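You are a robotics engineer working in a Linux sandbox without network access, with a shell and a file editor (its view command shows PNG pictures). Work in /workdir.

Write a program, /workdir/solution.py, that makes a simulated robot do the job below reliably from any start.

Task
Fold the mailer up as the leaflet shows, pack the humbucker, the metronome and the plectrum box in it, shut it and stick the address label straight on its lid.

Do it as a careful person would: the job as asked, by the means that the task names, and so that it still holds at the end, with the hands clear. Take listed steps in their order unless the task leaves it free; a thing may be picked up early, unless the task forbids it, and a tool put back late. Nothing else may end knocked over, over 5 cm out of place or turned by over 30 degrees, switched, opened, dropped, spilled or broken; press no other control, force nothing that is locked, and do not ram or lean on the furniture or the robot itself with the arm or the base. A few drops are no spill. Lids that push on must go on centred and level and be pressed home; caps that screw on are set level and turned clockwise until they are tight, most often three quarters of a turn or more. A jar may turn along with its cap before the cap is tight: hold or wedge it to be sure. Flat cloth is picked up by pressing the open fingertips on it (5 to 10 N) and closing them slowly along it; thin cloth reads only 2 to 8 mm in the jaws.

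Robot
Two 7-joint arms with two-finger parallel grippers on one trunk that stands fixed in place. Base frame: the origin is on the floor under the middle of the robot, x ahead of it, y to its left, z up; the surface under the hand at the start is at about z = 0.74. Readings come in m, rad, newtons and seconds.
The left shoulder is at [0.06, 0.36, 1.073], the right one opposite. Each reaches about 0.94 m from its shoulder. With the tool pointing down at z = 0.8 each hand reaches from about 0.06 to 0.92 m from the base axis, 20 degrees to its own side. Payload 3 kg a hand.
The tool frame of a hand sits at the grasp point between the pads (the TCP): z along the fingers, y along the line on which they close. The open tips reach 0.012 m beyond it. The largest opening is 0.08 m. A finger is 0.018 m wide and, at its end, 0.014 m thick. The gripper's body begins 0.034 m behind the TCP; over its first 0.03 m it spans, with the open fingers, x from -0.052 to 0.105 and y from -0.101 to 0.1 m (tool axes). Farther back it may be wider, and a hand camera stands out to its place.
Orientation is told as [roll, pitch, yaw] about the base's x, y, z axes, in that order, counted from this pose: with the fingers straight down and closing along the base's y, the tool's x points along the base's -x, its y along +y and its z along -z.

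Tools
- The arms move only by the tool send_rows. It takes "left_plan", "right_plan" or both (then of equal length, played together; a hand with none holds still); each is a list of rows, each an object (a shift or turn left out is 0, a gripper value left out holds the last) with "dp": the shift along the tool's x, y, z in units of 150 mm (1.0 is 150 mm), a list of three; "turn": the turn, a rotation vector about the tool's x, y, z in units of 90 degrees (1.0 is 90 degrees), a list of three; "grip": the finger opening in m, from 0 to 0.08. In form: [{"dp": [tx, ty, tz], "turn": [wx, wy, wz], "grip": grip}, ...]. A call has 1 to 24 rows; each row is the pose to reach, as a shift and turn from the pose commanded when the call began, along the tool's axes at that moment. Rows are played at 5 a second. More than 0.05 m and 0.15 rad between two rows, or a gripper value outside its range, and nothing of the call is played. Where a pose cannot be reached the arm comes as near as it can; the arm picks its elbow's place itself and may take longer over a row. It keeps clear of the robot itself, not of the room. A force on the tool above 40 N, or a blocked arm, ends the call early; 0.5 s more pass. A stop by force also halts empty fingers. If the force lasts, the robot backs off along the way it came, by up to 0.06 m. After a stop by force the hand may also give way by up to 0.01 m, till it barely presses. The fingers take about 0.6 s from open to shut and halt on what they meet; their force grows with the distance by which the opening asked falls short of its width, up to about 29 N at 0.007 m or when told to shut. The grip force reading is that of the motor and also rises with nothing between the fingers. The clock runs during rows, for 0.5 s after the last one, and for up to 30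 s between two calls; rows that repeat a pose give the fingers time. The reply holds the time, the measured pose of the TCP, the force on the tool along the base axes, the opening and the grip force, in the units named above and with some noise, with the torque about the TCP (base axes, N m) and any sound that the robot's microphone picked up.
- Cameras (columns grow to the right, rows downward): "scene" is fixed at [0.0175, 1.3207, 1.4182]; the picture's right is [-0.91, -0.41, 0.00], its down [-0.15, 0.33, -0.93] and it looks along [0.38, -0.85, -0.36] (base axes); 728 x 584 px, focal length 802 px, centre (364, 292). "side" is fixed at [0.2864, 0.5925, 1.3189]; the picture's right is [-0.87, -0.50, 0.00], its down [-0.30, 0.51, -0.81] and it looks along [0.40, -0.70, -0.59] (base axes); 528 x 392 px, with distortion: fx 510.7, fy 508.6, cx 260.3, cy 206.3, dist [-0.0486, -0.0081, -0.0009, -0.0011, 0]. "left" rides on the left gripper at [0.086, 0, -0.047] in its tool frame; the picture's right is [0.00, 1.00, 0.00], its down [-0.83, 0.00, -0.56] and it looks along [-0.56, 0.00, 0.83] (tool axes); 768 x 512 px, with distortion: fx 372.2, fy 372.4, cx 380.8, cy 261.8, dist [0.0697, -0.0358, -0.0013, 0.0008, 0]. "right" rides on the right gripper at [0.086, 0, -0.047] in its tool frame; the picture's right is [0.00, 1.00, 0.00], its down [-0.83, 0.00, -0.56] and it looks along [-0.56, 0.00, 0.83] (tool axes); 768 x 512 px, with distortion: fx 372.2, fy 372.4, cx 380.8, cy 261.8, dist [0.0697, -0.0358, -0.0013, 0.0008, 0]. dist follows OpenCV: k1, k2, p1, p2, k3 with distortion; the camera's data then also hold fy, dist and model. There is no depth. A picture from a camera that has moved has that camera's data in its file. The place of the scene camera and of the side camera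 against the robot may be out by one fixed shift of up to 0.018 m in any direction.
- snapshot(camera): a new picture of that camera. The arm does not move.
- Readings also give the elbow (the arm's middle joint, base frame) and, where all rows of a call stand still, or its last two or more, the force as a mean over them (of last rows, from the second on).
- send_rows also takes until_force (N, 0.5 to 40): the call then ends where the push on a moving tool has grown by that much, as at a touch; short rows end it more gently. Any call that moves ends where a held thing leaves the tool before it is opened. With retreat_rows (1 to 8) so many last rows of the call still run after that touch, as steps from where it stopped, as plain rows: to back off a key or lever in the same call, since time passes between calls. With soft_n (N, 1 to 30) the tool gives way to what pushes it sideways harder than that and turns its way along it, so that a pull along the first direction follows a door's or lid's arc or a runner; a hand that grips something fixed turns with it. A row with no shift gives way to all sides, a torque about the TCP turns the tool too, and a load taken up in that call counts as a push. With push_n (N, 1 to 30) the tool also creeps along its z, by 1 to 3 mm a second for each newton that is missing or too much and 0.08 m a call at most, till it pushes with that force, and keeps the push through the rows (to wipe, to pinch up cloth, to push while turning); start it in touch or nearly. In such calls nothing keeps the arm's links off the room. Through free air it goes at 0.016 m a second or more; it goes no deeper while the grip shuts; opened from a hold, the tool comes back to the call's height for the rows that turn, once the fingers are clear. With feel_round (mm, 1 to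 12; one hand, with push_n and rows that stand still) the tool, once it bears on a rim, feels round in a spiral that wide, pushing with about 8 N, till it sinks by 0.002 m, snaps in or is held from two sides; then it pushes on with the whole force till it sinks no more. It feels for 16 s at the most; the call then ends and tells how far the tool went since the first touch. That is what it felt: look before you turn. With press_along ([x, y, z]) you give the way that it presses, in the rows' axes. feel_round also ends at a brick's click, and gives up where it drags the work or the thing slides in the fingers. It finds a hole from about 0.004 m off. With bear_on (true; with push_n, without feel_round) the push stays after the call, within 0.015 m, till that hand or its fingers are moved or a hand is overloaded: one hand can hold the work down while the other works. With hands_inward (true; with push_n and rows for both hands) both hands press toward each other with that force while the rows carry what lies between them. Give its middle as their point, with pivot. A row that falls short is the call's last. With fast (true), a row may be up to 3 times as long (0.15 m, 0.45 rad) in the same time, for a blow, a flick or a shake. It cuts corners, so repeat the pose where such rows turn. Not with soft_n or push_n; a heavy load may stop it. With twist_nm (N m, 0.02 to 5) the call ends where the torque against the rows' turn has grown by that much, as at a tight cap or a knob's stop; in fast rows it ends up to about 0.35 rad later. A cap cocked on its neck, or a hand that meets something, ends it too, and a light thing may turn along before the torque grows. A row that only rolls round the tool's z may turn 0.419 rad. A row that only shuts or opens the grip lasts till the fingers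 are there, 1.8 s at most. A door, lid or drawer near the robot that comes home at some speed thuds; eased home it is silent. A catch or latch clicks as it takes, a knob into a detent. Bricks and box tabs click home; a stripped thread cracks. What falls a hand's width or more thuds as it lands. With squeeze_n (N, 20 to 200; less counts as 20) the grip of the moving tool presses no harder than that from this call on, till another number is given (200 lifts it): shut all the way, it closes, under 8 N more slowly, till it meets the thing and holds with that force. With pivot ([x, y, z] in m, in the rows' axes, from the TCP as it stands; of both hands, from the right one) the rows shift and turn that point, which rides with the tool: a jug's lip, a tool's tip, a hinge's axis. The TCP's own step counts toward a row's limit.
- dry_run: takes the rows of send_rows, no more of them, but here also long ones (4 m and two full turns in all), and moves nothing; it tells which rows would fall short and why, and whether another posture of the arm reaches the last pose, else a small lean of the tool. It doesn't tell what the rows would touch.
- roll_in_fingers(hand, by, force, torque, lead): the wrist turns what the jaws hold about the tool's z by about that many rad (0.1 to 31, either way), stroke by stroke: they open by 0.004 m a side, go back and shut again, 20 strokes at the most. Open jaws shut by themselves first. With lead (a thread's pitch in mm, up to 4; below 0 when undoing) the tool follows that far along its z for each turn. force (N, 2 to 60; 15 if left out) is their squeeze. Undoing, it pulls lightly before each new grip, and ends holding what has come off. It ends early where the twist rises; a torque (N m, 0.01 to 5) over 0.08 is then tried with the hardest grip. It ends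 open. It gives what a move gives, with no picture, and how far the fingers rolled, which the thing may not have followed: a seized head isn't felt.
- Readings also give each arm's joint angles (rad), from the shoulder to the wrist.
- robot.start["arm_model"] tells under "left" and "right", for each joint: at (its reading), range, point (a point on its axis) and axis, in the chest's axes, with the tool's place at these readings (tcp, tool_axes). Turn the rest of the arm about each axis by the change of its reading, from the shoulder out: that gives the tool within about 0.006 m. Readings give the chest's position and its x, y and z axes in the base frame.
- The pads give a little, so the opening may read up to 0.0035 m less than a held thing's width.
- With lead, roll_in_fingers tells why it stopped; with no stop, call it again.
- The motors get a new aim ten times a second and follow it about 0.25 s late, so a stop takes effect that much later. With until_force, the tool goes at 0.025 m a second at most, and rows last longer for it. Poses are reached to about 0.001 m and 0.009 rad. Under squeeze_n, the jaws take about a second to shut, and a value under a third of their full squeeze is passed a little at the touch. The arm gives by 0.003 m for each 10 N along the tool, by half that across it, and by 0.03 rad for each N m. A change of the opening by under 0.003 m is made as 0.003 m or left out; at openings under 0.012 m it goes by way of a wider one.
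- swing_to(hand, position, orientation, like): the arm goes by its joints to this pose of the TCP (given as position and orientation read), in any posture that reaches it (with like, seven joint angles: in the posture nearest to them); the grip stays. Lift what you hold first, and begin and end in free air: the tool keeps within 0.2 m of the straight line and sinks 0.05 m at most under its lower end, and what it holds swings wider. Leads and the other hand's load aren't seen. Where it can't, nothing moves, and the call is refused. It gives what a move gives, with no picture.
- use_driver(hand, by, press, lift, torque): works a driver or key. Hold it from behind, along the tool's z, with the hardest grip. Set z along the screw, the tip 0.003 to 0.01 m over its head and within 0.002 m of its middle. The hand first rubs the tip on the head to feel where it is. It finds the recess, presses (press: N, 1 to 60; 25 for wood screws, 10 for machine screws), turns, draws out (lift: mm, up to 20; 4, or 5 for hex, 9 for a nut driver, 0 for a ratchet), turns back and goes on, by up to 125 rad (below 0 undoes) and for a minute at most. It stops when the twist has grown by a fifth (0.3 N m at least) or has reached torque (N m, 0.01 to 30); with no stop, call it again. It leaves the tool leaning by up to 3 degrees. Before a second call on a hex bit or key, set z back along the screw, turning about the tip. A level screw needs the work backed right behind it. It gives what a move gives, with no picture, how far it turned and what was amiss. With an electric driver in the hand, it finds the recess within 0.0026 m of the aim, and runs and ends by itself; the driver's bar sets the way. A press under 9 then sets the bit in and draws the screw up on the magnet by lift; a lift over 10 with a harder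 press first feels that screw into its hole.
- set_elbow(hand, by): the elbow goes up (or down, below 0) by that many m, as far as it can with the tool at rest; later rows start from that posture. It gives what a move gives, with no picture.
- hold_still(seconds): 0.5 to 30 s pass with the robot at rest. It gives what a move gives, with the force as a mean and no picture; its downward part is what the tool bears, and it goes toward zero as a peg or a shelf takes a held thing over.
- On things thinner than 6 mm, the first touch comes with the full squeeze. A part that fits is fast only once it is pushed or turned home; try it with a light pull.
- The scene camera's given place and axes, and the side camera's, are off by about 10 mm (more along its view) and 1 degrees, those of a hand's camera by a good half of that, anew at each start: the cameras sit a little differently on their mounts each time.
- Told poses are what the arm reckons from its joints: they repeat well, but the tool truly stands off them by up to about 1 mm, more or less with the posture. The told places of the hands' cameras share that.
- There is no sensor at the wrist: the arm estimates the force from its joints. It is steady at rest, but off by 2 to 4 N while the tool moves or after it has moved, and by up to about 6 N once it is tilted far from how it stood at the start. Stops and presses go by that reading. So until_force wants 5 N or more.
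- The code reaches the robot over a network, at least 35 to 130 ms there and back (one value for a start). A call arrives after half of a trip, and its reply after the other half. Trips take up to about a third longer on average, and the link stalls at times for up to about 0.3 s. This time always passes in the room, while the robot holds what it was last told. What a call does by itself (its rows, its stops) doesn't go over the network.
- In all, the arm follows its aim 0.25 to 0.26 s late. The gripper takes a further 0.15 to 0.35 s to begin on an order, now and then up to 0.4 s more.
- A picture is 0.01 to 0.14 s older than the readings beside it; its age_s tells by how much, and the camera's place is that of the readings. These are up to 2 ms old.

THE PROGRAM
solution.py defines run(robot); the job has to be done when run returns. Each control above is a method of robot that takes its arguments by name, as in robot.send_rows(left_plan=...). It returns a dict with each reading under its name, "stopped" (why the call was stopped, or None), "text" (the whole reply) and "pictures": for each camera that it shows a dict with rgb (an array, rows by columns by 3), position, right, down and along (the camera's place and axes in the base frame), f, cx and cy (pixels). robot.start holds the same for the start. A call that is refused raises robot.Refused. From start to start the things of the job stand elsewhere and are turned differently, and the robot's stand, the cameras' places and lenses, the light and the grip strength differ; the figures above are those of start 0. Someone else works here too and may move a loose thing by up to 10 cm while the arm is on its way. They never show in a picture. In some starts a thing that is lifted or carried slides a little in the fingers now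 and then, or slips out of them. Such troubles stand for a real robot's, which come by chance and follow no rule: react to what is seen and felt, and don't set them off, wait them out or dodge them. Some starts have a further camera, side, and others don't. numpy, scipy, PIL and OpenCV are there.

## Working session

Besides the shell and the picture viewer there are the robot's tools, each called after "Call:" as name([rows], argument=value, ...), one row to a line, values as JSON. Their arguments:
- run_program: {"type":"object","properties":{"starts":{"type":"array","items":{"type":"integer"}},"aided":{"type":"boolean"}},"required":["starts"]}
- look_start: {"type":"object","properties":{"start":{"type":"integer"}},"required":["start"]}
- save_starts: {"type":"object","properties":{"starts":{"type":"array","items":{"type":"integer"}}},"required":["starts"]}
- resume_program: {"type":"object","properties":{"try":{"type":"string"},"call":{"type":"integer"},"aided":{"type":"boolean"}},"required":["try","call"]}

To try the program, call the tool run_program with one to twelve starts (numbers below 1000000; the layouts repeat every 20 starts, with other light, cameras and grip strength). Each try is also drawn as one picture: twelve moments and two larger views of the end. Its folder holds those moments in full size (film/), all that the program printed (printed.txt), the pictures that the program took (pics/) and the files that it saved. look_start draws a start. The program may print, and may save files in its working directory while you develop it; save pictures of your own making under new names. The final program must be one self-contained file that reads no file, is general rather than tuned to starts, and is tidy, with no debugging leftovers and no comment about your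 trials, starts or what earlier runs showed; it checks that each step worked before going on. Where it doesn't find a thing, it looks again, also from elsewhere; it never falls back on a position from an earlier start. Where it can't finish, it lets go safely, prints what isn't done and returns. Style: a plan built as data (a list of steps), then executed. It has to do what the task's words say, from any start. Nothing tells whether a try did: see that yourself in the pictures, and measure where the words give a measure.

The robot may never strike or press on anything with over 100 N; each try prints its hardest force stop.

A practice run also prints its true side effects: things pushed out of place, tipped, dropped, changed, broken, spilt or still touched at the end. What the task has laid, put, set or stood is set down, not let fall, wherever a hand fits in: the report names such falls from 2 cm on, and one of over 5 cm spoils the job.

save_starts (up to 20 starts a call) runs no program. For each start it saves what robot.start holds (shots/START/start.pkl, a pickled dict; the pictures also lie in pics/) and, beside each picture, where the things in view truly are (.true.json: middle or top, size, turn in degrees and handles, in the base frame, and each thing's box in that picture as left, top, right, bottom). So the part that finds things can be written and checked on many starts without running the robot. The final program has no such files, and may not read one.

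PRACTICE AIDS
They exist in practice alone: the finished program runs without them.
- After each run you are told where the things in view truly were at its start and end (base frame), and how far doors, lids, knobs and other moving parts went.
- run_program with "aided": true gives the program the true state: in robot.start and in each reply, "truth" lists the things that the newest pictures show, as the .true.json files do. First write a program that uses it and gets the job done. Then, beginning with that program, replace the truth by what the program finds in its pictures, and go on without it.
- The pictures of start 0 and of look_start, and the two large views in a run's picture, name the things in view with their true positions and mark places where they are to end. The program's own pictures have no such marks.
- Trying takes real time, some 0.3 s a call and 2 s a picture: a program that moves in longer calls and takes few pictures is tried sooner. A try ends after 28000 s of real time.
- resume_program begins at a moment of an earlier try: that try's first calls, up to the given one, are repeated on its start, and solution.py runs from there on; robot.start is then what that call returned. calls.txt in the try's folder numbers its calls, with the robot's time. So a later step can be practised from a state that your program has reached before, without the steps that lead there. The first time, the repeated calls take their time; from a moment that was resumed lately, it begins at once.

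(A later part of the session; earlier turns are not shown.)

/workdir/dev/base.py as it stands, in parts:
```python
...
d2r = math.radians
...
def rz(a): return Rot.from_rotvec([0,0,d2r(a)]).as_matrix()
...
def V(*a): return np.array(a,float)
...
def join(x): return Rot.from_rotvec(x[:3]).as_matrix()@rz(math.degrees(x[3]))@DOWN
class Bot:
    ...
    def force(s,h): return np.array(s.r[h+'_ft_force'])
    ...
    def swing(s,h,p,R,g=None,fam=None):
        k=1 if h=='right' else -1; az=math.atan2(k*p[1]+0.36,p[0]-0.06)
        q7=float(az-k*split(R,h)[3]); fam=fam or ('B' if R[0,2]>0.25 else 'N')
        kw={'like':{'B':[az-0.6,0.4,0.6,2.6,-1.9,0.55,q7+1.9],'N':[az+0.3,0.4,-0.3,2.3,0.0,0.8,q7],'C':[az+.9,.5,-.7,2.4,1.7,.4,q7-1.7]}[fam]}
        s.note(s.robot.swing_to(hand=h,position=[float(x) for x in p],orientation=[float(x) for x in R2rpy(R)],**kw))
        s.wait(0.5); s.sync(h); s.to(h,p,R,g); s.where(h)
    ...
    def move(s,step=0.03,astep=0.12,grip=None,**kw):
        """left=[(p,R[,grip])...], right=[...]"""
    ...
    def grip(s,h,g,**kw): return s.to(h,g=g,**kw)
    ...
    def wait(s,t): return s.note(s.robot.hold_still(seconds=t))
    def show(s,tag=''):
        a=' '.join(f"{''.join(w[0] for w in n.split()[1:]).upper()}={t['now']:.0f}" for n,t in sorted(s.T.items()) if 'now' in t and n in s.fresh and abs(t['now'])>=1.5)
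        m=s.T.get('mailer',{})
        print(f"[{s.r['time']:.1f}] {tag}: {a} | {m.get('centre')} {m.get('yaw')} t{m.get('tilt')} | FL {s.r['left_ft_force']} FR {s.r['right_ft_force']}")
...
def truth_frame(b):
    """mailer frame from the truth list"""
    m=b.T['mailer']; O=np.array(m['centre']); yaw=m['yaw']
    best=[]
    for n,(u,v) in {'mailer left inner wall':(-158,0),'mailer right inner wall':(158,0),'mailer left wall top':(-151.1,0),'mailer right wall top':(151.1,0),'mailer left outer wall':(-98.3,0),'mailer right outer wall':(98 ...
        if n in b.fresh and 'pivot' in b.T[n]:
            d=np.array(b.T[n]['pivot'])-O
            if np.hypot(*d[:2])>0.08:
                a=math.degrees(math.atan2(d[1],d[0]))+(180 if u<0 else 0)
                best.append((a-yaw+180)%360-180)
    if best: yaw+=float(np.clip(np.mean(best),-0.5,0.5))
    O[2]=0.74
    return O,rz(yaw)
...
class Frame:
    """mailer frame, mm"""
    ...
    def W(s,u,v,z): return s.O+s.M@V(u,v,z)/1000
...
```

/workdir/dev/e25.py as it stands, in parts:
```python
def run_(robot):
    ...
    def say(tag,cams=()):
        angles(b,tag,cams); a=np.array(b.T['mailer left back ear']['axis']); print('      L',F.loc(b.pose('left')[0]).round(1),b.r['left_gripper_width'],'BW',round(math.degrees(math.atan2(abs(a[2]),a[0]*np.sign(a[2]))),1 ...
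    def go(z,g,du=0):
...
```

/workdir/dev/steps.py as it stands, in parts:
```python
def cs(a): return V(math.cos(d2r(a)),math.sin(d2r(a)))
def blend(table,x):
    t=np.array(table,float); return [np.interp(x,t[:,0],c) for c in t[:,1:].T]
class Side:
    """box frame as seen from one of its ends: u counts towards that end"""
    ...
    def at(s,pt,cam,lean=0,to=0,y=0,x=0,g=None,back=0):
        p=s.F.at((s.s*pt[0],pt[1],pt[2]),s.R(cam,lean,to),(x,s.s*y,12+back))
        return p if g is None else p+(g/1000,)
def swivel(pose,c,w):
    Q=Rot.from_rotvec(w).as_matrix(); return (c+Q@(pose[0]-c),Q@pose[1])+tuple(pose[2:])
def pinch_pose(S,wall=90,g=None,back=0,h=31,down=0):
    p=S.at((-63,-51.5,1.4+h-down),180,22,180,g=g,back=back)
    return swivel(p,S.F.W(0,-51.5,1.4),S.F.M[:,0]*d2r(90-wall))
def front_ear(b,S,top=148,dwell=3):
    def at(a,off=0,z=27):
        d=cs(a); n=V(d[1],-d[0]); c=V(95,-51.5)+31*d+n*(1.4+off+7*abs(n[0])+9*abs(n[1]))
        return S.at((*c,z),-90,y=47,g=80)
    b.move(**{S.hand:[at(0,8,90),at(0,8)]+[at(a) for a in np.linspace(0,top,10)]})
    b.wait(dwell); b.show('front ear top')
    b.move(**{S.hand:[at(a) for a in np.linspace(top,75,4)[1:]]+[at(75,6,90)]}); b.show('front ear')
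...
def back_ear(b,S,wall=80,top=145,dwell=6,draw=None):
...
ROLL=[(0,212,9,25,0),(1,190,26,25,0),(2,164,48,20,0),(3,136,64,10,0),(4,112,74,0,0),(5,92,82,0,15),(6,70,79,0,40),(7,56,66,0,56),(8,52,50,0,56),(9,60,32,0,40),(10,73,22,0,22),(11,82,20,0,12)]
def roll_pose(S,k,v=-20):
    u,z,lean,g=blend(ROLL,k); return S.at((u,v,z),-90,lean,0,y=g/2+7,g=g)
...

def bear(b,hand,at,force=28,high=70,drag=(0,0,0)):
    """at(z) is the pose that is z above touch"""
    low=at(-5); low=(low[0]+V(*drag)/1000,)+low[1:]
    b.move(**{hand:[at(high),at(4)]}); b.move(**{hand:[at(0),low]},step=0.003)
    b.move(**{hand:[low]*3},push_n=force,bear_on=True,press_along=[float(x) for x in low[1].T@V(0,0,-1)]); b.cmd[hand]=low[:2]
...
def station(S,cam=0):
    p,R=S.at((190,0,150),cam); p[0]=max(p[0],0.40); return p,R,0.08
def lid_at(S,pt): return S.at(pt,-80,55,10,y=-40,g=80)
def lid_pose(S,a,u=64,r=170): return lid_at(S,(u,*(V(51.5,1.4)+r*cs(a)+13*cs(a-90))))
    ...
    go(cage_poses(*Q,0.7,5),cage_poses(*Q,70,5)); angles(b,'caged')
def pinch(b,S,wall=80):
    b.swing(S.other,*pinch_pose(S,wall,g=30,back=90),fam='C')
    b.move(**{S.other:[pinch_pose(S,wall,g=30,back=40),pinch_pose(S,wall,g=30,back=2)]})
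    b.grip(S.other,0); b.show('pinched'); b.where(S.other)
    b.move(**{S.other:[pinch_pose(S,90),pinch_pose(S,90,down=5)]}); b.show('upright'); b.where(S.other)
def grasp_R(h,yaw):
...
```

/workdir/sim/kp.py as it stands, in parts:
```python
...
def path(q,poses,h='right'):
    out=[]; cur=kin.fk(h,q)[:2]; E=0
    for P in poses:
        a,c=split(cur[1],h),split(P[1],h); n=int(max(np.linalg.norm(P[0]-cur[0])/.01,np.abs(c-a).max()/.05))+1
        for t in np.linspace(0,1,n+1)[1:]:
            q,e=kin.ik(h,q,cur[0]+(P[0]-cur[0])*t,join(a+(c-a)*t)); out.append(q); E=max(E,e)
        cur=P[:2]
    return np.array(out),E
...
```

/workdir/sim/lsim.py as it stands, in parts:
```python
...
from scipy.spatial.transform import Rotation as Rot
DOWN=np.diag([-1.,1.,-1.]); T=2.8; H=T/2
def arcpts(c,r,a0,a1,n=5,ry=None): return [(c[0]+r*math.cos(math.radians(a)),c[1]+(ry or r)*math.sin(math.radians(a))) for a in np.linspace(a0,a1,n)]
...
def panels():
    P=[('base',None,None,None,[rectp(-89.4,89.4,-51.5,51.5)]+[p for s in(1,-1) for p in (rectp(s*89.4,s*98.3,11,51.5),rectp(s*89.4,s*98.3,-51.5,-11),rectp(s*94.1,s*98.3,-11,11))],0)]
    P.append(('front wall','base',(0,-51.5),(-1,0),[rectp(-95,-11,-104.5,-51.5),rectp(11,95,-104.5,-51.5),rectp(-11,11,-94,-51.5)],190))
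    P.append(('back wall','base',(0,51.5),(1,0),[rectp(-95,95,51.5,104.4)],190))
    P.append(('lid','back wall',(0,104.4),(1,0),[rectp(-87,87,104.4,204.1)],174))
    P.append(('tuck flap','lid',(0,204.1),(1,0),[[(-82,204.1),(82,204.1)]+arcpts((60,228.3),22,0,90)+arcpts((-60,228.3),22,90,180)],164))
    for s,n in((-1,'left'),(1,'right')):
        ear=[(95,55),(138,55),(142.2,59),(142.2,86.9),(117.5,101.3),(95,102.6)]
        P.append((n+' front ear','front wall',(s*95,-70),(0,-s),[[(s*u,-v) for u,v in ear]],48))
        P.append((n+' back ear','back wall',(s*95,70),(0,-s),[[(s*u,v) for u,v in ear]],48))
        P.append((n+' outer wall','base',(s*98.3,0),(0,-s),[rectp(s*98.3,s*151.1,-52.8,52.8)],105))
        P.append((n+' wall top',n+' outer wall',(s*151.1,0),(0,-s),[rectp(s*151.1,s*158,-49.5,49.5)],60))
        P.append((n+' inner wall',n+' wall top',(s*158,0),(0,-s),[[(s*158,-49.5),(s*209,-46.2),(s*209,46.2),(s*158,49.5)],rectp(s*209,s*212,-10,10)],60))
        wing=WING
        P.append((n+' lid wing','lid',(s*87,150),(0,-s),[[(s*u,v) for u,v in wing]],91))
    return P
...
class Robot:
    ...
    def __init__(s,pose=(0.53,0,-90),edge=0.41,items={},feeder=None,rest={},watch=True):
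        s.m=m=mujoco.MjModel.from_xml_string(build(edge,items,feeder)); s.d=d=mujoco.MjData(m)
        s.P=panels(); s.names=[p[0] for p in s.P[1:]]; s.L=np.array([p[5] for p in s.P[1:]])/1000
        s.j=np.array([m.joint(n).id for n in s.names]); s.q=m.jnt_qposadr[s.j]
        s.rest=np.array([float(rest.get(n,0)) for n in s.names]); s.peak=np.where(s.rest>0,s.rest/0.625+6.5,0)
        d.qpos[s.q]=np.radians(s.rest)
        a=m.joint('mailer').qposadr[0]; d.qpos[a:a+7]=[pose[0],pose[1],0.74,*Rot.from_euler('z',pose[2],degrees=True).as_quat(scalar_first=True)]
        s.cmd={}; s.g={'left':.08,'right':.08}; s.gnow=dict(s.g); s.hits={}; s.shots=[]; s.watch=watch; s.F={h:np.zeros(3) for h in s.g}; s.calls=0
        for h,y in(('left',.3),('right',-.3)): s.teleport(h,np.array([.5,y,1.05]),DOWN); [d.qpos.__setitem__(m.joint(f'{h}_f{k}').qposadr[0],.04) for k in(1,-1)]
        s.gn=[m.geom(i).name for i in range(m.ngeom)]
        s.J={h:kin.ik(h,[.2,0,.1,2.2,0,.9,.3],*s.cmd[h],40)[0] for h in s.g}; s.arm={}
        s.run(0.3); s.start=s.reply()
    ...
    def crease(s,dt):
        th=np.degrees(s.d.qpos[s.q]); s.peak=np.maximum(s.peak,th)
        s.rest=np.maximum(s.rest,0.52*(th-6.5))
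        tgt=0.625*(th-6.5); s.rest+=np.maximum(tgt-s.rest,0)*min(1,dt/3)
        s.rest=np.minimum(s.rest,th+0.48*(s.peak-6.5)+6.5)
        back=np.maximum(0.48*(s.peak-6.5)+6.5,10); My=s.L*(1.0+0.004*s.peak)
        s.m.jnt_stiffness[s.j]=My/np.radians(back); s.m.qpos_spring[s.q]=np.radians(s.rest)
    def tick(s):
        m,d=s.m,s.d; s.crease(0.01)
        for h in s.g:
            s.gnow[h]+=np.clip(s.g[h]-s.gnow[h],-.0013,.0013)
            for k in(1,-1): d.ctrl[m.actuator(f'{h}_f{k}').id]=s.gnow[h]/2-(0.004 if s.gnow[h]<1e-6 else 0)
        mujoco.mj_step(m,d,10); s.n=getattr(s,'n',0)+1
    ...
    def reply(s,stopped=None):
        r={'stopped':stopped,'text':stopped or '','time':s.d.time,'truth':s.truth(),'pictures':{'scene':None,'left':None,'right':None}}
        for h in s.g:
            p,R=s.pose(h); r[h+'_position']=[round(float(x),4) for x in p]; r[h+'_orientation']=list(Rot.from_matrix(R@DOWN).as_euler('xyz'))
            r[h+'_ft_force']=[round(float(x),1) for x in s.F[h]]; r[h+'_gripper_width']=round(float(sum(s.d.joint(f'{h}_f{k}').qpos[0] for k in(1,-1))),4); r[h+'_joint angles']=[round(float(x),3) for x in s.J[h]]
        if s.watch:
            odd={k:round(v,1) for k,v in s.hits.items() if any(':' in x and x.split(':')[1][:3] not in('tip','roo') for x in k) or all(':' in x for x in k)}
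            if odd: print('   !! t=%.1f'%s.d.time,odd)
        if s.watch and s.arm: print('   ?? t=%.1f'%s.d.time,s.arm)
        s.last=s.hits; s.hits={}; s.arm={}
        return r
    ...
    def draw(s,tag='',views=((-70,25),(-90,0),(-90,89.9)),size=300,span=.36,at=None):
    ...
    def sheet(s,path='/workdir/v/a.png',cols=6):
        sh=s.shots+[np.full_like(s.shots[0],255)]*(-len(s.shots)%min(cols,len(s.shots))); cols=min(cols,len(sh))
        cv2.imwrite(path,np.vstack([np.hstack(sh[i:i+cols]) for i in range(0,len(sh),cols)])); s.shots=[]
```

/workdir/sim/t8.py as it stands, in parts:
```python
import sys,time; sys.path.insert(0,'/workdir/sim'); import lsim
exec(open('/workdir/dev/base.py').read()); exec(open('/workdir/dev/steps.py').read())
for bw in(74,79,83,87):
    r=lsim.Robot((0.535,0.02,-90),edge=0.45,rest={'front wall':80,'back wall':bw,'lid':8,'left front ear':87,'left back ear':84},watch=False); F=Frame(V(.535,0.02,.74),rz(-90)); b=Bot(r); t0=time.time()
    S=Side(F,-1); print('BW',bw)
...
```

```bash
cd /workdir; python - <<'E'
import re
s=open('dev/steps.py').read()
a=s.index('ROLL=['); e=s.index('def bear(')
new='''def roll_pose(S,a,fold,v=-20,L=51,d=13):
    """a: outer wall, fold: the two upper creases together"""
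    lean=float(np.interp(a,[20,70],[25,0])); t=a+fold
    top=V(98.3,1.4)+52.8*cs(a)+6.9*cs(a+fold/2); p=cs(t); n=V(p[1],-p[0]); ax=cs(90-lean); out=cs(-lean)
    if t<90-lean: c=top+L*p+1.4*n-d*ax+7*out
    else: c=top+(L-d)*p+1.4*n+7*out*float(np.clip(n@out*4,-1,1))
    g=0 if fold<1 else max(0,min(56,fold*2,99.7-(c[0]+7)+np.interp(fold,[100,150],[14,0])))
    return S.at((c[0],v,c[1]),-90,lean,0,y=g/2+7,g=g)
def roll(b,S,draw=None,far=212,tip=6,wall=85):
    F=S.F; held=pinch_pose(S); pivot=F.W(-S.s*far,0,0)
    tipped=swivel(pinch_pose(S,wall),pivot,-S.s*F.M[:,1]*d2r(tip))
    start=roll_pose(S,19,0); away=(start[0]+F.M@V(S.s*0.022,0,-0.003),)+start[1:]
    b.move(**{S.other:[tipped],S.hand:[(away[0]+V(0,0,0.08),)+away[1:]]}); b.show('tipped')
    b.move(**{S.hand:[away]}); draw and draw('under')
    b.move(**{S.other:[tipped,tipped,held,pinch_pose(S,down=5)],S.hand:[roll_pose(S,a,0) for a in(19,27,32,32)]},step=0.008); b.show('lifted')
    b.move(**{S.hand:[roll_pose(S,a,0) for a in np.linspace(30,90,7)[1:]]}); b.show('up'); draw and draw('up')
    for f0,f1 in((0,60),(60,100),(100,140),(140,160)):
        b.move(**{S.hand:[roll_pose(S,90,f) for f in np.linspace(f0,f1,5)[1:]]}); b.show(f'fold {f1}'); draw and draw(f'f{f1}')
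def astride(S,z,g,lean=0,du=0):
    """fingers either side of the double wall, the outer one on its face; z is the height of the palm"""
    pose=S.at((99.7-max(g,9.7)/2+du,-20,z-46),-90,g=g)
    return swivel(pose,S.F.W(S.s*95,0,35),-S.s*S.F.M[:,1]*d2r(lean))
def seat(b,S,say=None):
    def go(*a,**k):
        r=b.move(**{S.hand:[astride(S,*a,**k)]*2},step=0.003); b.show(f'astride {a}'); say and say()
        return 'click' in r['text']
    return go(62,12) or go(55,12) or go(51,12) or go(51,0) or go(51,12)
def square_up(b,S,wall=82,say=None):
    T=Side(S.F,-S.s); H=S.other
    def go(*a,**k):
        r=b.move(**{S.hand:[astride(S,*a,**k)]*2},step=0.003); b.show(f'astride {a}'); say and say()
        return 'click' in r['text']
    go(63,16); go(56,16); unpinch(b,S)
    b.move(**{H:[lid_at(T,(150,150,190)),lid_pose(T,62,110),lid_pose(T,62,40),lid_pose(T,76,40)]}); b.show('behind'); say and say()
    b.move(**{H:[lid_pose(T,100,40)]},step=0.01); b.show('pushed'); say and say()
    go(56,0); go(52,0,lean=2)
    b.move(**{H:[lid_pose(T,76,40),lid_pose(T,76,110),station(T)]}); b.show('lid free'); say and say()
    pinch(b,S,wall,down=2,end=92); say and say()
    return go(51,12) or go(51,0) or go(50,12)
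def unpinch(b,S):
    b.move(**{S.other:[pinch_pose(S)]}); b.grip(S.other,0.03)
    b.move(**{S.other:[pinch_pose(S,80,g=30),pinch_pose(S,80,g=30,back=90)]}); b.swing(S.other,*station(Side(S.F,-S.s)))
def leave(b,S):
    b.move(**{S.hand:[astride(S,60,12),astride(S,60,30,du=8),astride(S,150,30,du=8)]}); b.swing(S.hand,*station(S)); b.show('left it')
def slide(b,S,F2):
    b.move(**{S.other:[pinch_pose(S,down=-1),pinch_pose(Side(F2,S.s),down=-1),pinch_pose(Side(F2,S.s))]},step=0.015); b.show('slid')

'''
s=s[:a]+new+s[e:]
s=s.replace('def pinch(b,S,wall=80):','def pinch(b,S,wall=80,down=5,end=90):').replace("[pinch_pose(S,90),pinch_pose(S,90,down=5)]}); b.show('upright')","[pinch_pose(S,end),pinch_pose(S,end,down=down)]}); b.show('upright')")
open('dev/steps.py','w').write(s)
s=open('sim/lsim.py').read()
s=s.replace("        s.m.jnt_stiffness[s.j]=My/np.radians(back); s.m.qpos_spring[s.q]=np.radians(s.rest)\n","""        s.m.jnt_stiffness[s.j]=My/np.radians(back); s.m.qpos_spring[s.q]=np.radians(s.rest)
        for n in('left','right'):
            k=[s.names.index(n+x) for x in(' outer wall',' wall top',' inner wall')]
            if n not in s.latched and th[k[0]]>87 and th[k[1]]>82 and abs(th[k[2]]-90)<12: s.latched.add(n); s.click=True
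            if n in s.latched: s.m.jnt_stiffness[s.j[k]]=8; s.m.qpos_spring[s.q[k]]=math.pi/2
""")
s=s.replace("        s.cmd={}; s.g=","        s.latched=set(); s.click=False; s.cmd={}; s.g=")
s=s.replace("r={'stopped':stopped,'text':stopped or '',","click,s.click=s.click,False\n        r={'stopped':stopped,'text':(stopped or '')+('\\nheard: click' if click else ''),")
open('sim/lsim.py','w').write(s)
E
cat > sim/t9.py <<'E'
import sys,time; sys.path.insert(0,'/workdir/sim'); import lsim
exec(open('/workdir/dev/base.py').read()); exec(open('/workdir/dev/steps.py').read())
L=90/1.0
r=lsim.Robot((0.535,0.02,-90),edge=0.45,rest={'front wall':80,'back wall':76,'lid':8,'left front ear':87,'left back ear':84},feeder=(0.66,-0.33,-109)); F=Frame(V(.535,0.02,.74),rz(-90)); b=Bot(r); t0=time.time()
for n in('left','right'):
    for x in(' wall top',' inner wall'): r.L[r.names.index(n+x)]=0.068
S=Side(F,-1)
try:
    pinch(b,S); b.swing(S.hand,*S.at((200,-20,130),-90,10,0,g=0)); roll(b,S); print(square_up(b,S)); r.draw('sq'); leave(b,S)
    F2=Frame(V(.535,0.13,.74),rz(-90)); slide(b,S,F2); S=Side(F2,-1); unpinch(b,S); S=Side(F2,1)
    pinch(b,S,82); r.draw('pinch'); front_ear(b,S); back_ear(b,S,wall=87,draw=r.draw); roll(b,S,far=100,tip=9,draw=r.draw); print(seat(b,S))
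except SystemExit: r.draw('abort')
print(time.time()-t0); r.sheet(cols=6)
E
python sim/t9.py 2>&1 | grep -v "cmd err" | cut -c1-200
```

```text
[4.6] pinched: BW=75 FW=79 LBE=84 LFE=87 L=8 | [0.535, 0.0198, 0.7418] -89.9 t0 | FL [0.0, 0.0, 0.0] FR [0.1, 0.0, -0.2]
[5.4] upright: BW=75 FW=90 LBE=84 LFE=87 L=8 | [0.535, 0.02, 0.7415] -89.9 t0 | FL [0.0, 0.0, 0.0] FR [-0.7, -1.9, 16.6]
[8.9] tipped: BW=75 FW=79 LBE=84 LFE=87 L=8 ROW=2 | [0.5351, 0.019, 0.7581] -90.0 t7 | FL [0.0, 0.0, 0.0] FR [0.1, -0.1, -0.1]
[12.0] lifted: BW=75 FW=90 LBE=84 LFE=87 LIW=12 LOW=18 LWT=15 L=8 | [0.5357, 0.0192, 0.7415] -90.4 t0 | FL [-0.7, 1.6, -0.2] FR [-1.0, -1.6, 15.2]
[13.5] up: BW=75 FW=90 LBE=84 LFE=88 LIW=12 LOW=69 LWT=30 L=8 | [0.5354, 0.0193, 0.7415] -90.3 t0 | FL [-0.7, 1.4, 0.4] FR [-1.1, -1.3, 14.9]
[14.5] fold 60: BW=75 FW=90 LBE=86 LFE=88 LIW=16 LOW=79 LWT=57 L=8 | [0.5353, 0.0194, 0.7415] -90.2 t0 | FL [0.7, 1.0, 1.2] FR [-0.8, -1.9, 10.6]
   ?? t=15.6 {'apart': 0.197}
[15.6] fold 100: BW=75 FW=90 LBE=93 LFE=88 LIW=51 LOW=75 LWT=58 L=8 | [0.5352, 0.0194, 0.7415] -90.2 t0 | FL [-0.9, -0.4, 4.4] FR [-1.1, -1.3, 12.4]
   ?? t=16.1 {'apart': 0.193}
   >> ['left force passed its limit [-4.0634  9.4529 44.9884]']
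[16.1] abort: BW=76 FW=90 LBE=100 LFE=88 LIW=51 LOW=78 LWT=57 L=8 | [0.5352, 0.0194, 0.7415] -90.1 t0 | FL [-1.4, 1.4, 2.8] FR [-1.1, -1.1, 12.3]
2.287848949432373
```

```bash
cd /workdir; python - <<'E'
s=open('dev/steps.py').read()
a=s.index('def roll_pose'); e=s.index('def astride(')
new='''ROLL=[(198,19,25,0),(192,35,25,0),(176,62,20,0),(150,84,12,0),(122,90,10,0),(100,89,16,30),(82,80,25,64),(70,68,28,64),(66,62,26,39),(63,50,14,39),(65,38,4,36),(73,27,0,27),(81,20,0,19)]
def roll_pose(S,k,v=-20):
    """ROLL: the pad's edge of the inner fingertip (u, z), the hand's outward lean, the opening"""
    u,z,lean,g=blend([(i,*r) for i,r in enumerate(ROLL)],k); return S.at((u,v,z),-90,lean,0,y=g/2,g=g)
def roll(b,S,draw=None,far=212,tip=6,wall=85):
    F=S.F; held=pinch_pose(S); pivot=F.W(-S.s*far,0,0)
    tipped=swivel(pinch_pose(S,wall),pivot,-S.s*F.M[:,1]*d2r(tip))
    start=roll_pose(S,0); away=(start[0]+F.M@V(S.s*0.022,0,-0.003),)+start[1:]
    b.move(**{S.other:[tipped],S.hand:[(away[0]+V(0,0,0.08),)+away[1:]]}); b.show('tipped')
    b.move(**{S.hand:[away]}); draw and draw('under')
    b.move(**{S.other:[tipped,tipped,held,pinch_pose(S,down=5)],S.hand:[roll_pose(S,k) for k in(0,.6,1,1)]},step=0.008); b.show('lifted')
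    for k in range(2,len(ROLL)):
        b.move(**{S.hand:[roll_pose(S,k)]},step=0.01); b.show(f'fold {k}'); draw and draw(f'f{k}')
'''
old=s[a:e]
open('dev/roll_old.py','w').write(old)
s=s[:a]+new+s[e:]
open('dev/steps.py','w').write(s)
exec(open('dev/base.py').read()); exec(open('dev/steps.py').read()); exec(old)
F=Frame(V(0,0,0),np.eye(3)); S=Side(F,1)
for a,f in[(19,0),(27,0),(32,0),(45,0),(60,0),(75,0),(90,0),(90,20),(90,40),(90,60),(90,80),(90,100),(90,120),(90,140),(90,160),(90,180)]:
    p,R,g=roll_pose(S,a,f); print(a,f,(p*1000+R@V(0,g*500,12)).round(0),round(g*1000),round(math.degrees(math.asin(-R[0,2]))))
E
```

```text
19 0 [211. -20.  18.] 0 25
27 0 [206. -20.  33.] 0 22
32 0 [202. -20.  42.] 0 19
45 0 [188. -20.  63.] 0 12
60 0 [168. -20.  82.] 0 5
75 0 [142. -20.  95.] 0 0
90 0 [114. -20.  99.] 0 0
90 20 [ 99. -20.  97.] 14 0
90 40 [ 87. -20.  91.] 27 0
90 60 [ 77. -20.  80.] 37 0
90 80 [ 69. -20.  67.] 45 0
90 100 [ 57. -20.  53.] 56 0
90 120 [ 59. -20.  40.] 49 0
90 140 [ 66. -20.  28.] 36 0
90 160 [ 77. -20.  20.] 23 0
90 180 [ 90. -20.  16.] 10 0
```

```bash
cd /workdir; cat > sim/t10.py <<'E'
import sys,time,io,contextlib; sys.path.insert(0,'/workdir/sim'); import lsim
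exec(open('/workdir/dev/base.py').read()); exec(open('/workdir/dev/steps.py').read())
if len(sys.argv)>1: ROLL=eval(sys.argv[1])
for L,bw,mu in((55,75,.35),(55,75,.5),(68,75,.35),(68,75,.5),(85,75,.5),(55,87,.4),(70,87,.5)):
    r=lsim.Robot((0.535,0.02,-90),edge=0.45,rest={'front wall':80,'back wall':bw,'lid':8,'left front ear':87,'left back ear':84},watch=False); F=Frame(V(.535,0.02,.74),rz(-90)); b=Bot(r)
    r.m.geom_friction[:,0]=mu
    for x in(' wall top',' inner wall'): r.L[r.names.index('left'+x)]=L/1000
    S=Side(F,-1); out=[]; n=lambda k:round(b.T['mailer left '+k]['now'])
    def say(t):
        out.append(f"{n('outer wall')}/{n('wall top')}/{n('inner wall')}:{n('back ear')}"+(f"({np.linalg.norm(b.force('left')):.0f})" if np.linalg.norm(b.force('left'))>6 else ''))
        if (L,bw,mu)==(55,75,.5) and t!='under': r.draw(t,views=((-90,0),),span=.25,at=F.W(-110,0,70))
    with contextlib.redirect_stdout(io.StringIO()):
        try:
            pinch(b,S); b.swing(S.hand,*S.at((200,-20,130),-90,10,0,g=0)); roll(b,S,draw=say); b.move(left=[astride(S,62,12)]*2); say('end')
        except SystemExit: out.append('ABORT')
    print(L,bw,mu,' '.join(out[1:]))
    if r.shots: r.sheet(cols=6)
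E
python sim/t10.py "[(211,18,25,0),(203,40,20,0),(188,60,12,0),(166,77,5,0),(140,87,0,0),(114,89,8,10),(94,84,20,45),(78,73,28,62),(69,63,28,40),(63,50,14,39),(65,38,4,36),(73,27,0,27),(81,20,0,19)]"
```

```text
55 75 0.35 12/41/13:84 3/23/4:84 3/21/4:84 3/21/4:84 3/21/4:84 3/21/4:84 3/21/4:84 3/21/4:84 3/21/4:84 3/21/4:84 3/21/4:84 3/21/4:84
55 75 0.5 13/40/13:84 4/22/4:84 4/22/4:84 4/22/4:84 4/22/4:84 4/22/4:84 4/22/4:84 4/22/4:84 4/22/4:84 4/22/4:84 4/22/4:84 4/22/4:84
68 75 0.35 16/35/13:84 27/44/14:84 39/53/14:84 52/57/17:84 39/47/13:84 46/41/9:84 75/32/2:84 83/43/9:87 83/50/15:87(13) 80/8/72:86(23) 72/6/94:84(12) 62/9/104:83(12)
68 75 0.5 22/29/13:84 30/41/13:84 41/50/14:84 57/53/14:84 65/56/17:84 56/68/31:84 ABORT
85 75 0.5 29/19/12:84 39/29/13:84 52/35/13:84 71/32/10:84 82/34/11:86 85/49/13:88 90/63/15:97 89/66/40:96 87/62/65:89 88/59/90:89 88/57/106:89(7) 89/56/117:90
55 87 0.4 12/40/13:84 3/21/4:84 3/22/4:84 3/22/4:84 3/22/4:84 3/22/4:84 3/22/4:84 3/22/4:84 3/22/4:84 3/22/4:84 3/22/4:84 3/22/4:84
70 87 0.5 23/27/13:84 32/38/13:84 44/47/13:84 60/49/13:85 69/53/14:86 71/63/21:86 80/62/19:88(26) 84/72/22:88(37) ABORT
```

```bash
cd /workdir; python - <<'E'
s=open('dev/steps.py').read()
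s=s.replace('''"""ROLL: the pad's edge of the inner fingertip (u, z), the hand's outward lean, the opening"""''','''"""ROLL: the pad's edge of the outer fingertip (u, z), the hand's outward lean, the opening"""''').replace("-90,lean,0,y=g/2,g=g)","-90,lean,0,y=-g/2,g=g)")
s=s.replace("away=(start[0]+F.M@V(S.s*0.022,0,-0.003),)+start[1:]","away=(start[0]+F.M@V(S.s*0.03,0,0),)+start[1:]")
open('dev/steps.py','w').write(s)
E
python sim/t10.py "[(208,11,25,0),(185,14,25,0),(162,17,25,0),(148,25,27,0),(137,33,32,0),(122,40,42,22),(101,44,45,42),(100.5,42,25,42),(100.5,38,10,38),(100,30,0,30),(99.7,22,0,20)]"
```

```text
55 75 0.35 7/75/16:84 7/100/20:84 6/100/26:84 6/99/31:84 5/106/40:84 3/103/41:84 0/103/44:84 0/103/52:84 0/76/83:80(13) 0/63/97:79(26)
55 75 0.5 4/72/24:84 7/94/27:84 7/96/29:84 6/96/35:84 5/103/42:84 3/100/44:84 0/99/47:84 0/99/57:84 0/71/88:80(13) 0/59/101:79(26)
68 75 0.35 10/68/13:84(7) 12/99/17:84 12/101/22:84 9/101/28:84 8/107/38:84 7/104/39:84 3/104/42:84 2/105/51:84 0/86/73:81(15) 0/76/84:80(31)
68 75 0.5 6/69/21:84 12/95/23:84 11/97/26:84 9/97/31:84 7/104/40:84 5/102/41:84 2/101/45:84 0/100/55:84 0/80/79:81(15) 0/70/90:80(28)
85 75 0.5 11/62/15:84(10) 22/97/16:84(9) 27/98/19:84 46/95/8:84(14) 69/73/8:84(43) ABORT
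55 87 0.4 6/74/17:84 7/99/21:84 7/99/26:84 6/99/32:84 5/106/40:84 3/102/41:84 0/102/44:84 0/102/53:86 0/104/62:90 1/106/66:92
70 87 0.5 7/69/20:84(7) 13/95/22:84 12/98/25:84 10/98/30:84 8/106/38:87 6/104/39:84 3/104/42:84 0/102/53:86 3/105/60:91 3/106/66:92
```

View /workdir/v/a.png

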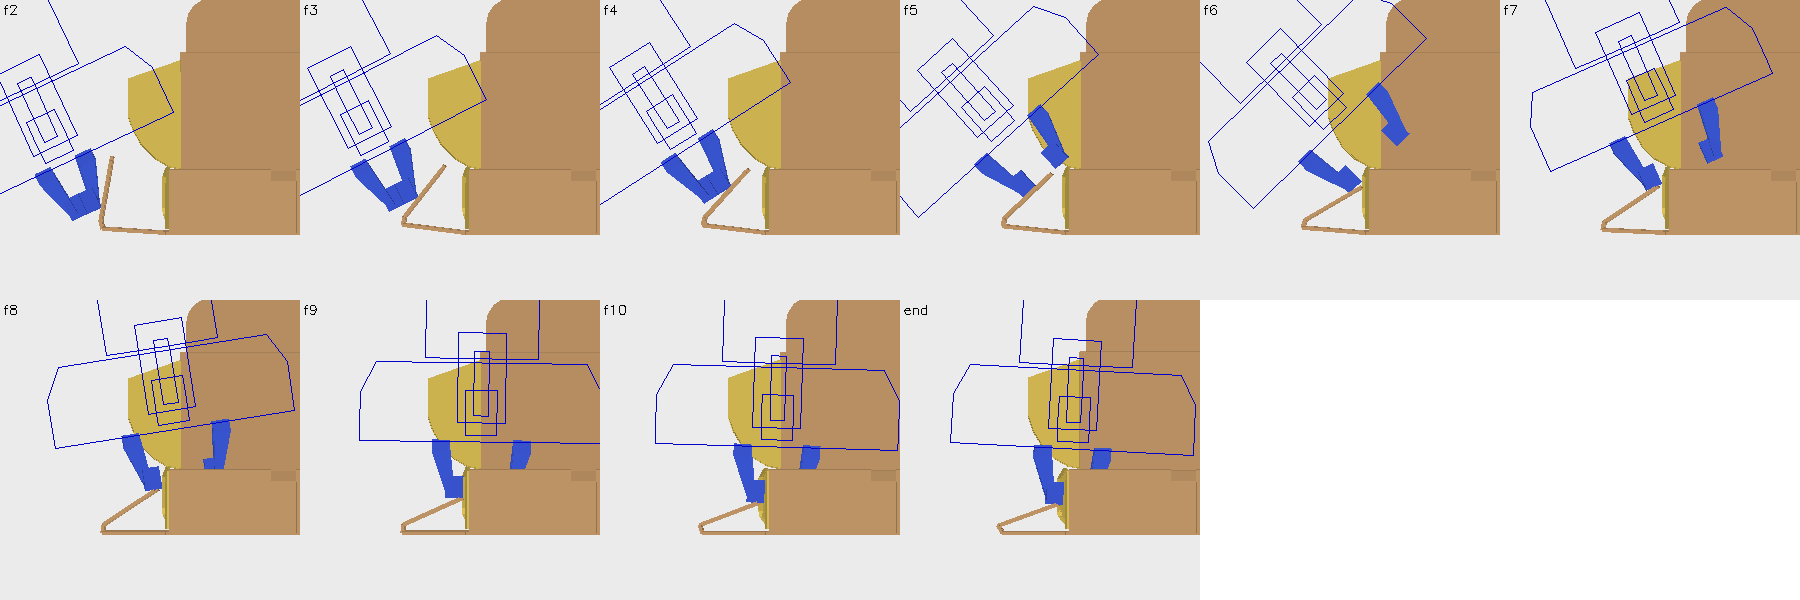

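```bash
cd /workdir; sed -i 's/My=s.L\*(1.0+0.004\*s.peak)/My=s.L*1.36*(1.0+HARD*s.peak)\/(1+90*HARD)/' sim/lsim.py; sed -i 's/^DOWN=np.diag(\[-1.,1.,-1.\]);/HARD=0.004; DOWN=np.diag([-1.,1.,-1.]);/' sim/lsim.py
cat > sim/t11.py <<'E'
import sys,time,io,contextlib; sys.path.insert(0,'/workdir/sim'); import lsim
exec(open('/workdir/dev/base.py').read()); exec(open('/workdir/dev/steps.py').read()); exec(open('/workdir/dev/roll_old.py').read())
print('remote 8/22/17 62/38/16 77/61/16 89/72/26:98 88/61/78 90/54/105')
for hard in(.002,.005,.012):
  for L,L2 in((52,52),(58,58),(64,64),(58,66)):
    for mu in(.45,):
        lsim.HARD=hard
        r=lsim.Robot((0.535,0.02,-90),edge=0.45,rest={'front wall':80,'back wall':75,'lid':8,'left front ear':87,'left back ear':84},watch=False); F=Frame(V(.535,0.02,.74),rz(-90)); b=Bot(r)
        r.m.geom_friction[:,0]=mu
        for x,l in((' wall top',L),(' inner wall',L2)): r.L[r.names.index('left'+x)]=l/1000
        S=Side(F,-1); out=[]; n=lambda k:round(b.T['mailer left '+k]['now'])
        def say(t):
            if t.startswith(('lifted','up','fold')) and t!='upright': out.append(f"{n('outer wall')}/{n('wall top')}/{n('inner wall')}:{n('back ear')}"+(f"({np.linalg.norm(b.force('left')):.0f})" if np.linalg.norm(b.force('left'))>6 else ''))
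        b.show=say
        with contextlib.redirect_stdout(io.StringIO()):
            try:
                pinch(b,S); b.swing(S.hand,*S.at((200,-20,130),-90,10,0,g=0)); roll(b,S,tip=4.5)
            except SystemExit: out.append('ABORT')
        print(hard,L,L2,mu,' '.join(out))
E
python sim/t11.py
```

```text
remote 8/22/17 62/38/16 77/61/16 89/72/26:98 88/61/78 90/54/105
0.002 52 52 0.45 9/26/12:84 2/17/3:84 2/17/3:84 2/17/3:84 2/17/3:84 2/17/3:84
0.002 58 58 0.45 10/24/12:84 4/17/3:84 4/17/3:84 4/17/3:84 4/17/3:84 4/17/3:84
0.002 64 64 0.45 12/22/12:84 64/40/13:84 53/51/12:84 46/90/14:84 ABORT
0.002 58 66 0.45 10/27/10:84 4/18/2:84 4/18/2:84 4/18/2:84 4/18/2:84 4/18/2:84
0.005 52 52 0.45 9/26/13:84 3/16/4:84 3/16/4:84 3/16/4:84 3/16/4:84 3/16/4:84
0.005 58 58 0.45 10/24/13:84 15/19/4:84 15/19/4:84 15/19/4:84 15/19/4:84 15/19/4:84
0.005 64 64 0.45 12/21/13:84 63/40/14:84 32/21/4:84 32/21/4:84 28/19/4:84 25/17/3:84
0.005 58 66 0.45 10/26/11:84 15/18/2:84 17/20/3:84 17/20/3:84 17/20/3:84 17/20/3:84
0.012 52 52 0.45 9/24/14:84 4/14/6:84 4/14/6:84 4/14/6:84 4/14/6:84 4/14/6:84
0.012 58 58 0.45 11/23/14:84 13/14/7:84 13/15/7:84 13/15/7:84 13/15/7:84 13/15/7:84
0.012 64 64 0.45 12/21/13:84 22/17/8:84 22/16/8:84 22/16/8:84 22/16/8:84 22/16/8:84
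0.012 58 66 0.45 11/24/12:84 20/21/5:84 18/19/4:84 18/19/4:84 18/19/4:84 18/19/4:84
```

```bash
cd /workdir; sed -i 's/for hard in(.002,.005,.012):/for hard in(.002,.005):/; s/for L,L2 in((52,52),(58,58),(64,64),(58,66)):/for L,L2 in((52,52),(58,58),(64,64)):/; s/for mu in(.45,):/for mu in(.7,1.0):/; s/r.m.geom_friction\[:,0\]=mu/r.m.geom_friction[:,0]=[mu if ":" in g else .42 for g in r.gn]/' sim/t11.py; python sim/t11.py
```

```text
remote 8/22/17 62/38/16 77/61/16 89/72/26:98 88/61/78 90/54/105
0.002 52 52 0.7 9/26/13:84 3/17/3:84 3/17/3:84 3/17/3:84 3/17/3:84 3/17/3:84
0.002 52 52 1.0 5/31/13:84 4/17/4:84 4/17/4:84 4/17/4:84 4/17/4:84 4/17/4:84
0.002 58 58 0.7 10/24/12:84 62/43/13:84 32/23/4:84 33/23/4:84 27/23/4:84 24/19/2:84
0.002 58 58 1.0 5/30/13:84 61/44/13:84 73/67/14:84 40/94/14:84 ABORT
0.002 64 64 0.7 10/24/12:84 65/37/12:84 76/63/13:85 81/66/38:91 87/63/77:88 88/61/99:89
0.002 64 64 1.0 6/30/13:84 61/43/13:84 74/66/14:84 83/67/36:94 87/63/77:88 88/60/99:89(7)
0.005 52 52 0.7 9/25/13:84 4/17/4:84 4/17/4:84 4/17/4:84 4/17/4:84 4/17/4:84
0.005 52 52 1.0 5/29/16:84 7/16/5:84 7/16/5:84 7/16/5:84 7/16/5:84 7/16/5:84
0.005 58 58 0.7 11/23/13:84 60/44/14:84 28/20/4:84 27/20/4:84 27/20/4:84 24/18/3:84
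0.005 58 58 1.0 5/30/14:84 61/42/15:84 47/54/20:84 29/64/56:84 24/89/60:102(23) 16/87/82:94
0.005 64 64 0.7 11/22/13:84 65/37/13:84 74/57/23:84 35/73/42:84 ABORT
0.005 64 64 1.0 6/29/13:84 62/41/14:84 74/57/23:84 76/58/51:92 87/54/87:88 88/54/105:89(7)
```

```bash
cd /workdir; sed -i 's/-90,lean,0,y=-g\/2,g=g)/-90,lean,0,y=g\/2,g=g)/; s/edge of the outer fingertip/edge of the inner fingertip/' dev/steps.py
sed -i 's/^HARD=0.004;/HARD=0.002;/; s/rectp(s\*151.1,s\*158,-49.5,49.5)\],60)/rectp(s*151.1,s*158,-49.5,49.5)],64)/; s/rectp(s\*209,s\*212,-10,10)\],60)/rectp(s*209,s*212,-10,10)],64)/' sim/lsim.py
python - <<'E'
s=open('/workdir/sim/lsim.py').read()
s=s.replace("        s.gn=[m.geom(i).name for i in range(m.ngeom)]\n","        s.gn=[m.geom(i).name for i in range(m.ngeom)]; m.geom_friction[:,0]=[.8 if ':' in g else .45 for g in s.gn]\n")
open('/workdir/sim/lsim.py','w').write(s)
s=open('/workdir/sim/t10.py').read()
s=s.replace("((55,75,.35),(55,75,.5),(68,75,.35),(68,75,.5),(85,75,.5),(55,87,.4),(70,87,.5))","((50,75,.7),(56,75,.55),(56,75,1),(64,75,.55),(64,75,1),(80,75,.7),(56,87,.8),(70,87,.8))").replace("r.m.geom_friction[:,0]=mu",'r.m.geom_friction[:,0]=[mu if ":" in g else .42 for g in r.gn]').replace("(55,75,.5) and","(56,75,1) and")
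open('/workdir/sim/t10.py','w').write(s)
E
python sim/t10.py "[(219,10,25,0),(205,22,25,0),(192,37,25,0),(175,53,25,0),(150,68,25,0),(129,77,27,0),(108,81,35,10),(92,80,45,55),(71,74,45,42),(62,60,25,42),(63,45,10,38),(70,30,0,30),(80,22,0,20)]"
```

```text
50 75 0.7 9/37/13:84 12/53/13:84 6/47/4:84 4/34/4:84 4/34/4:84 0/38/4:84 0/56/12:84(13) 4/61/11:84 5/35/4:84 4/34/4:84 4/34/4:84 4/34/4:84
56 75 0.55 10/35/13:84 13/51/13:84 23/66/13:84 3/14/3:84 9/36/4:84 0/43/6:84 0/62/13:84(12) 7/64/12:84 9/36/4:84 9/36/4:84 9/36/4:84 9/36/4:84
56 75 1 10/36/13:84 18/44/13:84 33/54/13:84 50/52/12:84 63/51/11:84 58/67/13:84 87/53/8:88 89/66/21:97 88/65/51:93 88/60/83:90(6) 88/58/104:89 89/57/116:90(9)
64 75 0.55 12/33/13:84 19/42/13:84 34/52/13:84 51/50/12:84 64/49/11:84 58/67/13:84 87/53/8:88 88/67/21:95 87/65/51:92 88/61/83:89 88/59/103:89 89/57/116:90
64 75 1 10/34/13:84 19/42/13:84 34/51/13:84 51/49/12:84 68/44/10:84 66/57/13:84 87/52/9:88 90/64/22:99 90/64/50:99 88/60/83:90(6) 88/57/105:89 89/57/117:90(9)
80 75 0.7 12/31/13:84 21/39/13:84 36/47/12:84 53/45/11:84 71/38/9:84 70/50/13:84 87/51/10:88 90/63/22:99 90/64/50:98 88/60/82:90 88/58/104:89 89/57/116:90(8)
56 87 0.8 10/35/13:84 15/49/13:84 29/58/13:84 45/58/12:84 54/62/13:84 30/98/8:84(8) 54/111/-1:93(30) 55/110/-1:93(26) ABORT
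70 87 0.8 11/33/13:84 20/41/13:84 36/49/13:84 53/47/11:84 69/42/10:86 67/54/13:86 87/52/9:89 90/71/13:90 90/93/16:90 89/95/44:89 89/95/65:89(7) 88/82/89:89(20)
```

```bash
cd /workdir; python - <<'E'
s=open('dev/steps.py').read()
a=s.index('ROLL=['); e=s.index('def astride(')
new='''RAISE=[(245,90),(245,13),(192,13),(180,18),(162,32),(143,48),(122,58),(103,60),(125,60),(165,50),(205,60),(225,110)]
ROLL=[(185,95,35,10),(165,68,30,10),(145,74,30,10),(125,80,35,20),(106,82,42,45),(90,80,45,55),(71,74,45,42),(62,60,25,42),(63,45,10,38),(70,30,0,30),(80,22,0,20)]
def raise_pose(S,u,z): return S.at((u,-20,z),-90,40,0,y=-40,g=80)
def roll_pose(S,u,z,lean,g): return S.at((u,-20,z),-90,lean,0,y=g/2,g=g)
def roll(b,S,draw=None,far=212,tip=6,wall=85):
    F=S.F; held=pinch_pose(S); pivot=F.W(-S.s*far,0,0); up=[raise_pose(S,*r) for r in RAISE]
    tipped=swivel(pinch_pose(S,wall),pivot,-S.s*F.M[:,1]*d2r(tip))
    b.move(**{S.other:[tipped],S.hand:[up[0]]}); b.show('tipped')
    b.move(**{S.hand:up[1:3]}); draw and draw('under')
    b.move(**{S.other:[held,pinch_pose(S,down=5)],S.hand:[up[3]]},step=0.008); b.show('lifted'); draw and draw('lifted')
    for k in(4,5,6,7): b.move(**{S.hand:[up[k]]},step=0.01); b.show('raise'); draw and draw('r%d'%k)
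    b.wait(2); b.move(**{S.hand:up[8:]}); b.show('raised'); draw and draw('rest')
    for k,r in enumerate(ROLL):
        b.move(**{S.hand:[roll_pose(S,*r)]},step=0.012 if k else 0.03); b.show(f'fold {k}'); draw and k>1 and draw(f'f{k}')
'''
s=s[:a]+new+s[e:]
open('dev/steps.py','w').write(s)
E
python sim/t10.py
```

```text
50 75 0.7 10/11/8:84 13/37/10:84 27/63/10:84 45/73/10:84 61/80/6:84(6) 31/44/3:84 39/56/5:84 45/65/7:84 43/75/10:84 49/81/8:84(13) ABORT
56 75 0.55 11/9/7:84 23/13/10:84 45/6/1:84 66/-1/-1:84(9) 85/6/2:87 45/4/2:84 23/19/61:84 37/19/63:84 56/18/57:84 67/19/58:84 88/18/49:89 89/35/58:89 87/55/62:89 88/56/87:89 88/54/107:89 89/54/119:90
56 75 1 10/10/8:84 11/41/11:84 25/65/11:84 43/74/11:84 59/82/7:84(7) 30/45/3:84 38/57/6:84 45/64/7:84 44/74/10:84 52/77/10:84(6) 84/52/4:87(18) 86/68/10:89(31) ABORT
64 75 0.55 12/8/6:84 25/10/7:84 46/5/2:84 66/-1/-1:84(9) 85/4/0:87 45/2/1:84 50/4/9:84 48/6/29:84 49/6/28:84 54/7/32:84 86/-1/13:88 87/6/31:88 85/10/49:87(9) 83/8/65:87(30) 76/-1/89:84(21) 63/-1/111:84(13)
64 75 1 ABORT
80 75 0.7 13/6/5:84 27/6/5:84 48/0/-1:84 66/-1/-1:84(9) 85/2/0:88 45/0/0:84 52/1/1:84 58/2/1:84 52/0/0:84 47/10/5:84(29) ABORT
56 87 0.8 11/10/7:84 15/31/10:84 28/59/10:84 46/70/10:84 62/75/7:85 32/42/3:84 41/54/5:84 48/61/7:84 46/72/10:84 54/76/11:84 88/55/6:89 89/76/10:89 89/93/17:89 88/95/45:89 89/95/65:89 ABORT
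70 87 0.8 13/8/6:84 26/9/6:84 47/3/-1:84 66/0/-1:86(8) 85/3/0:89 45/2/0:84 22/16/61:84 48/6/31:84 48/6/30:84 52/4/32:84(8) 84/-1/22:88(9) 87/6/31:89 85/10/49:88(9) 83/9/64:88(30) ABORT
```

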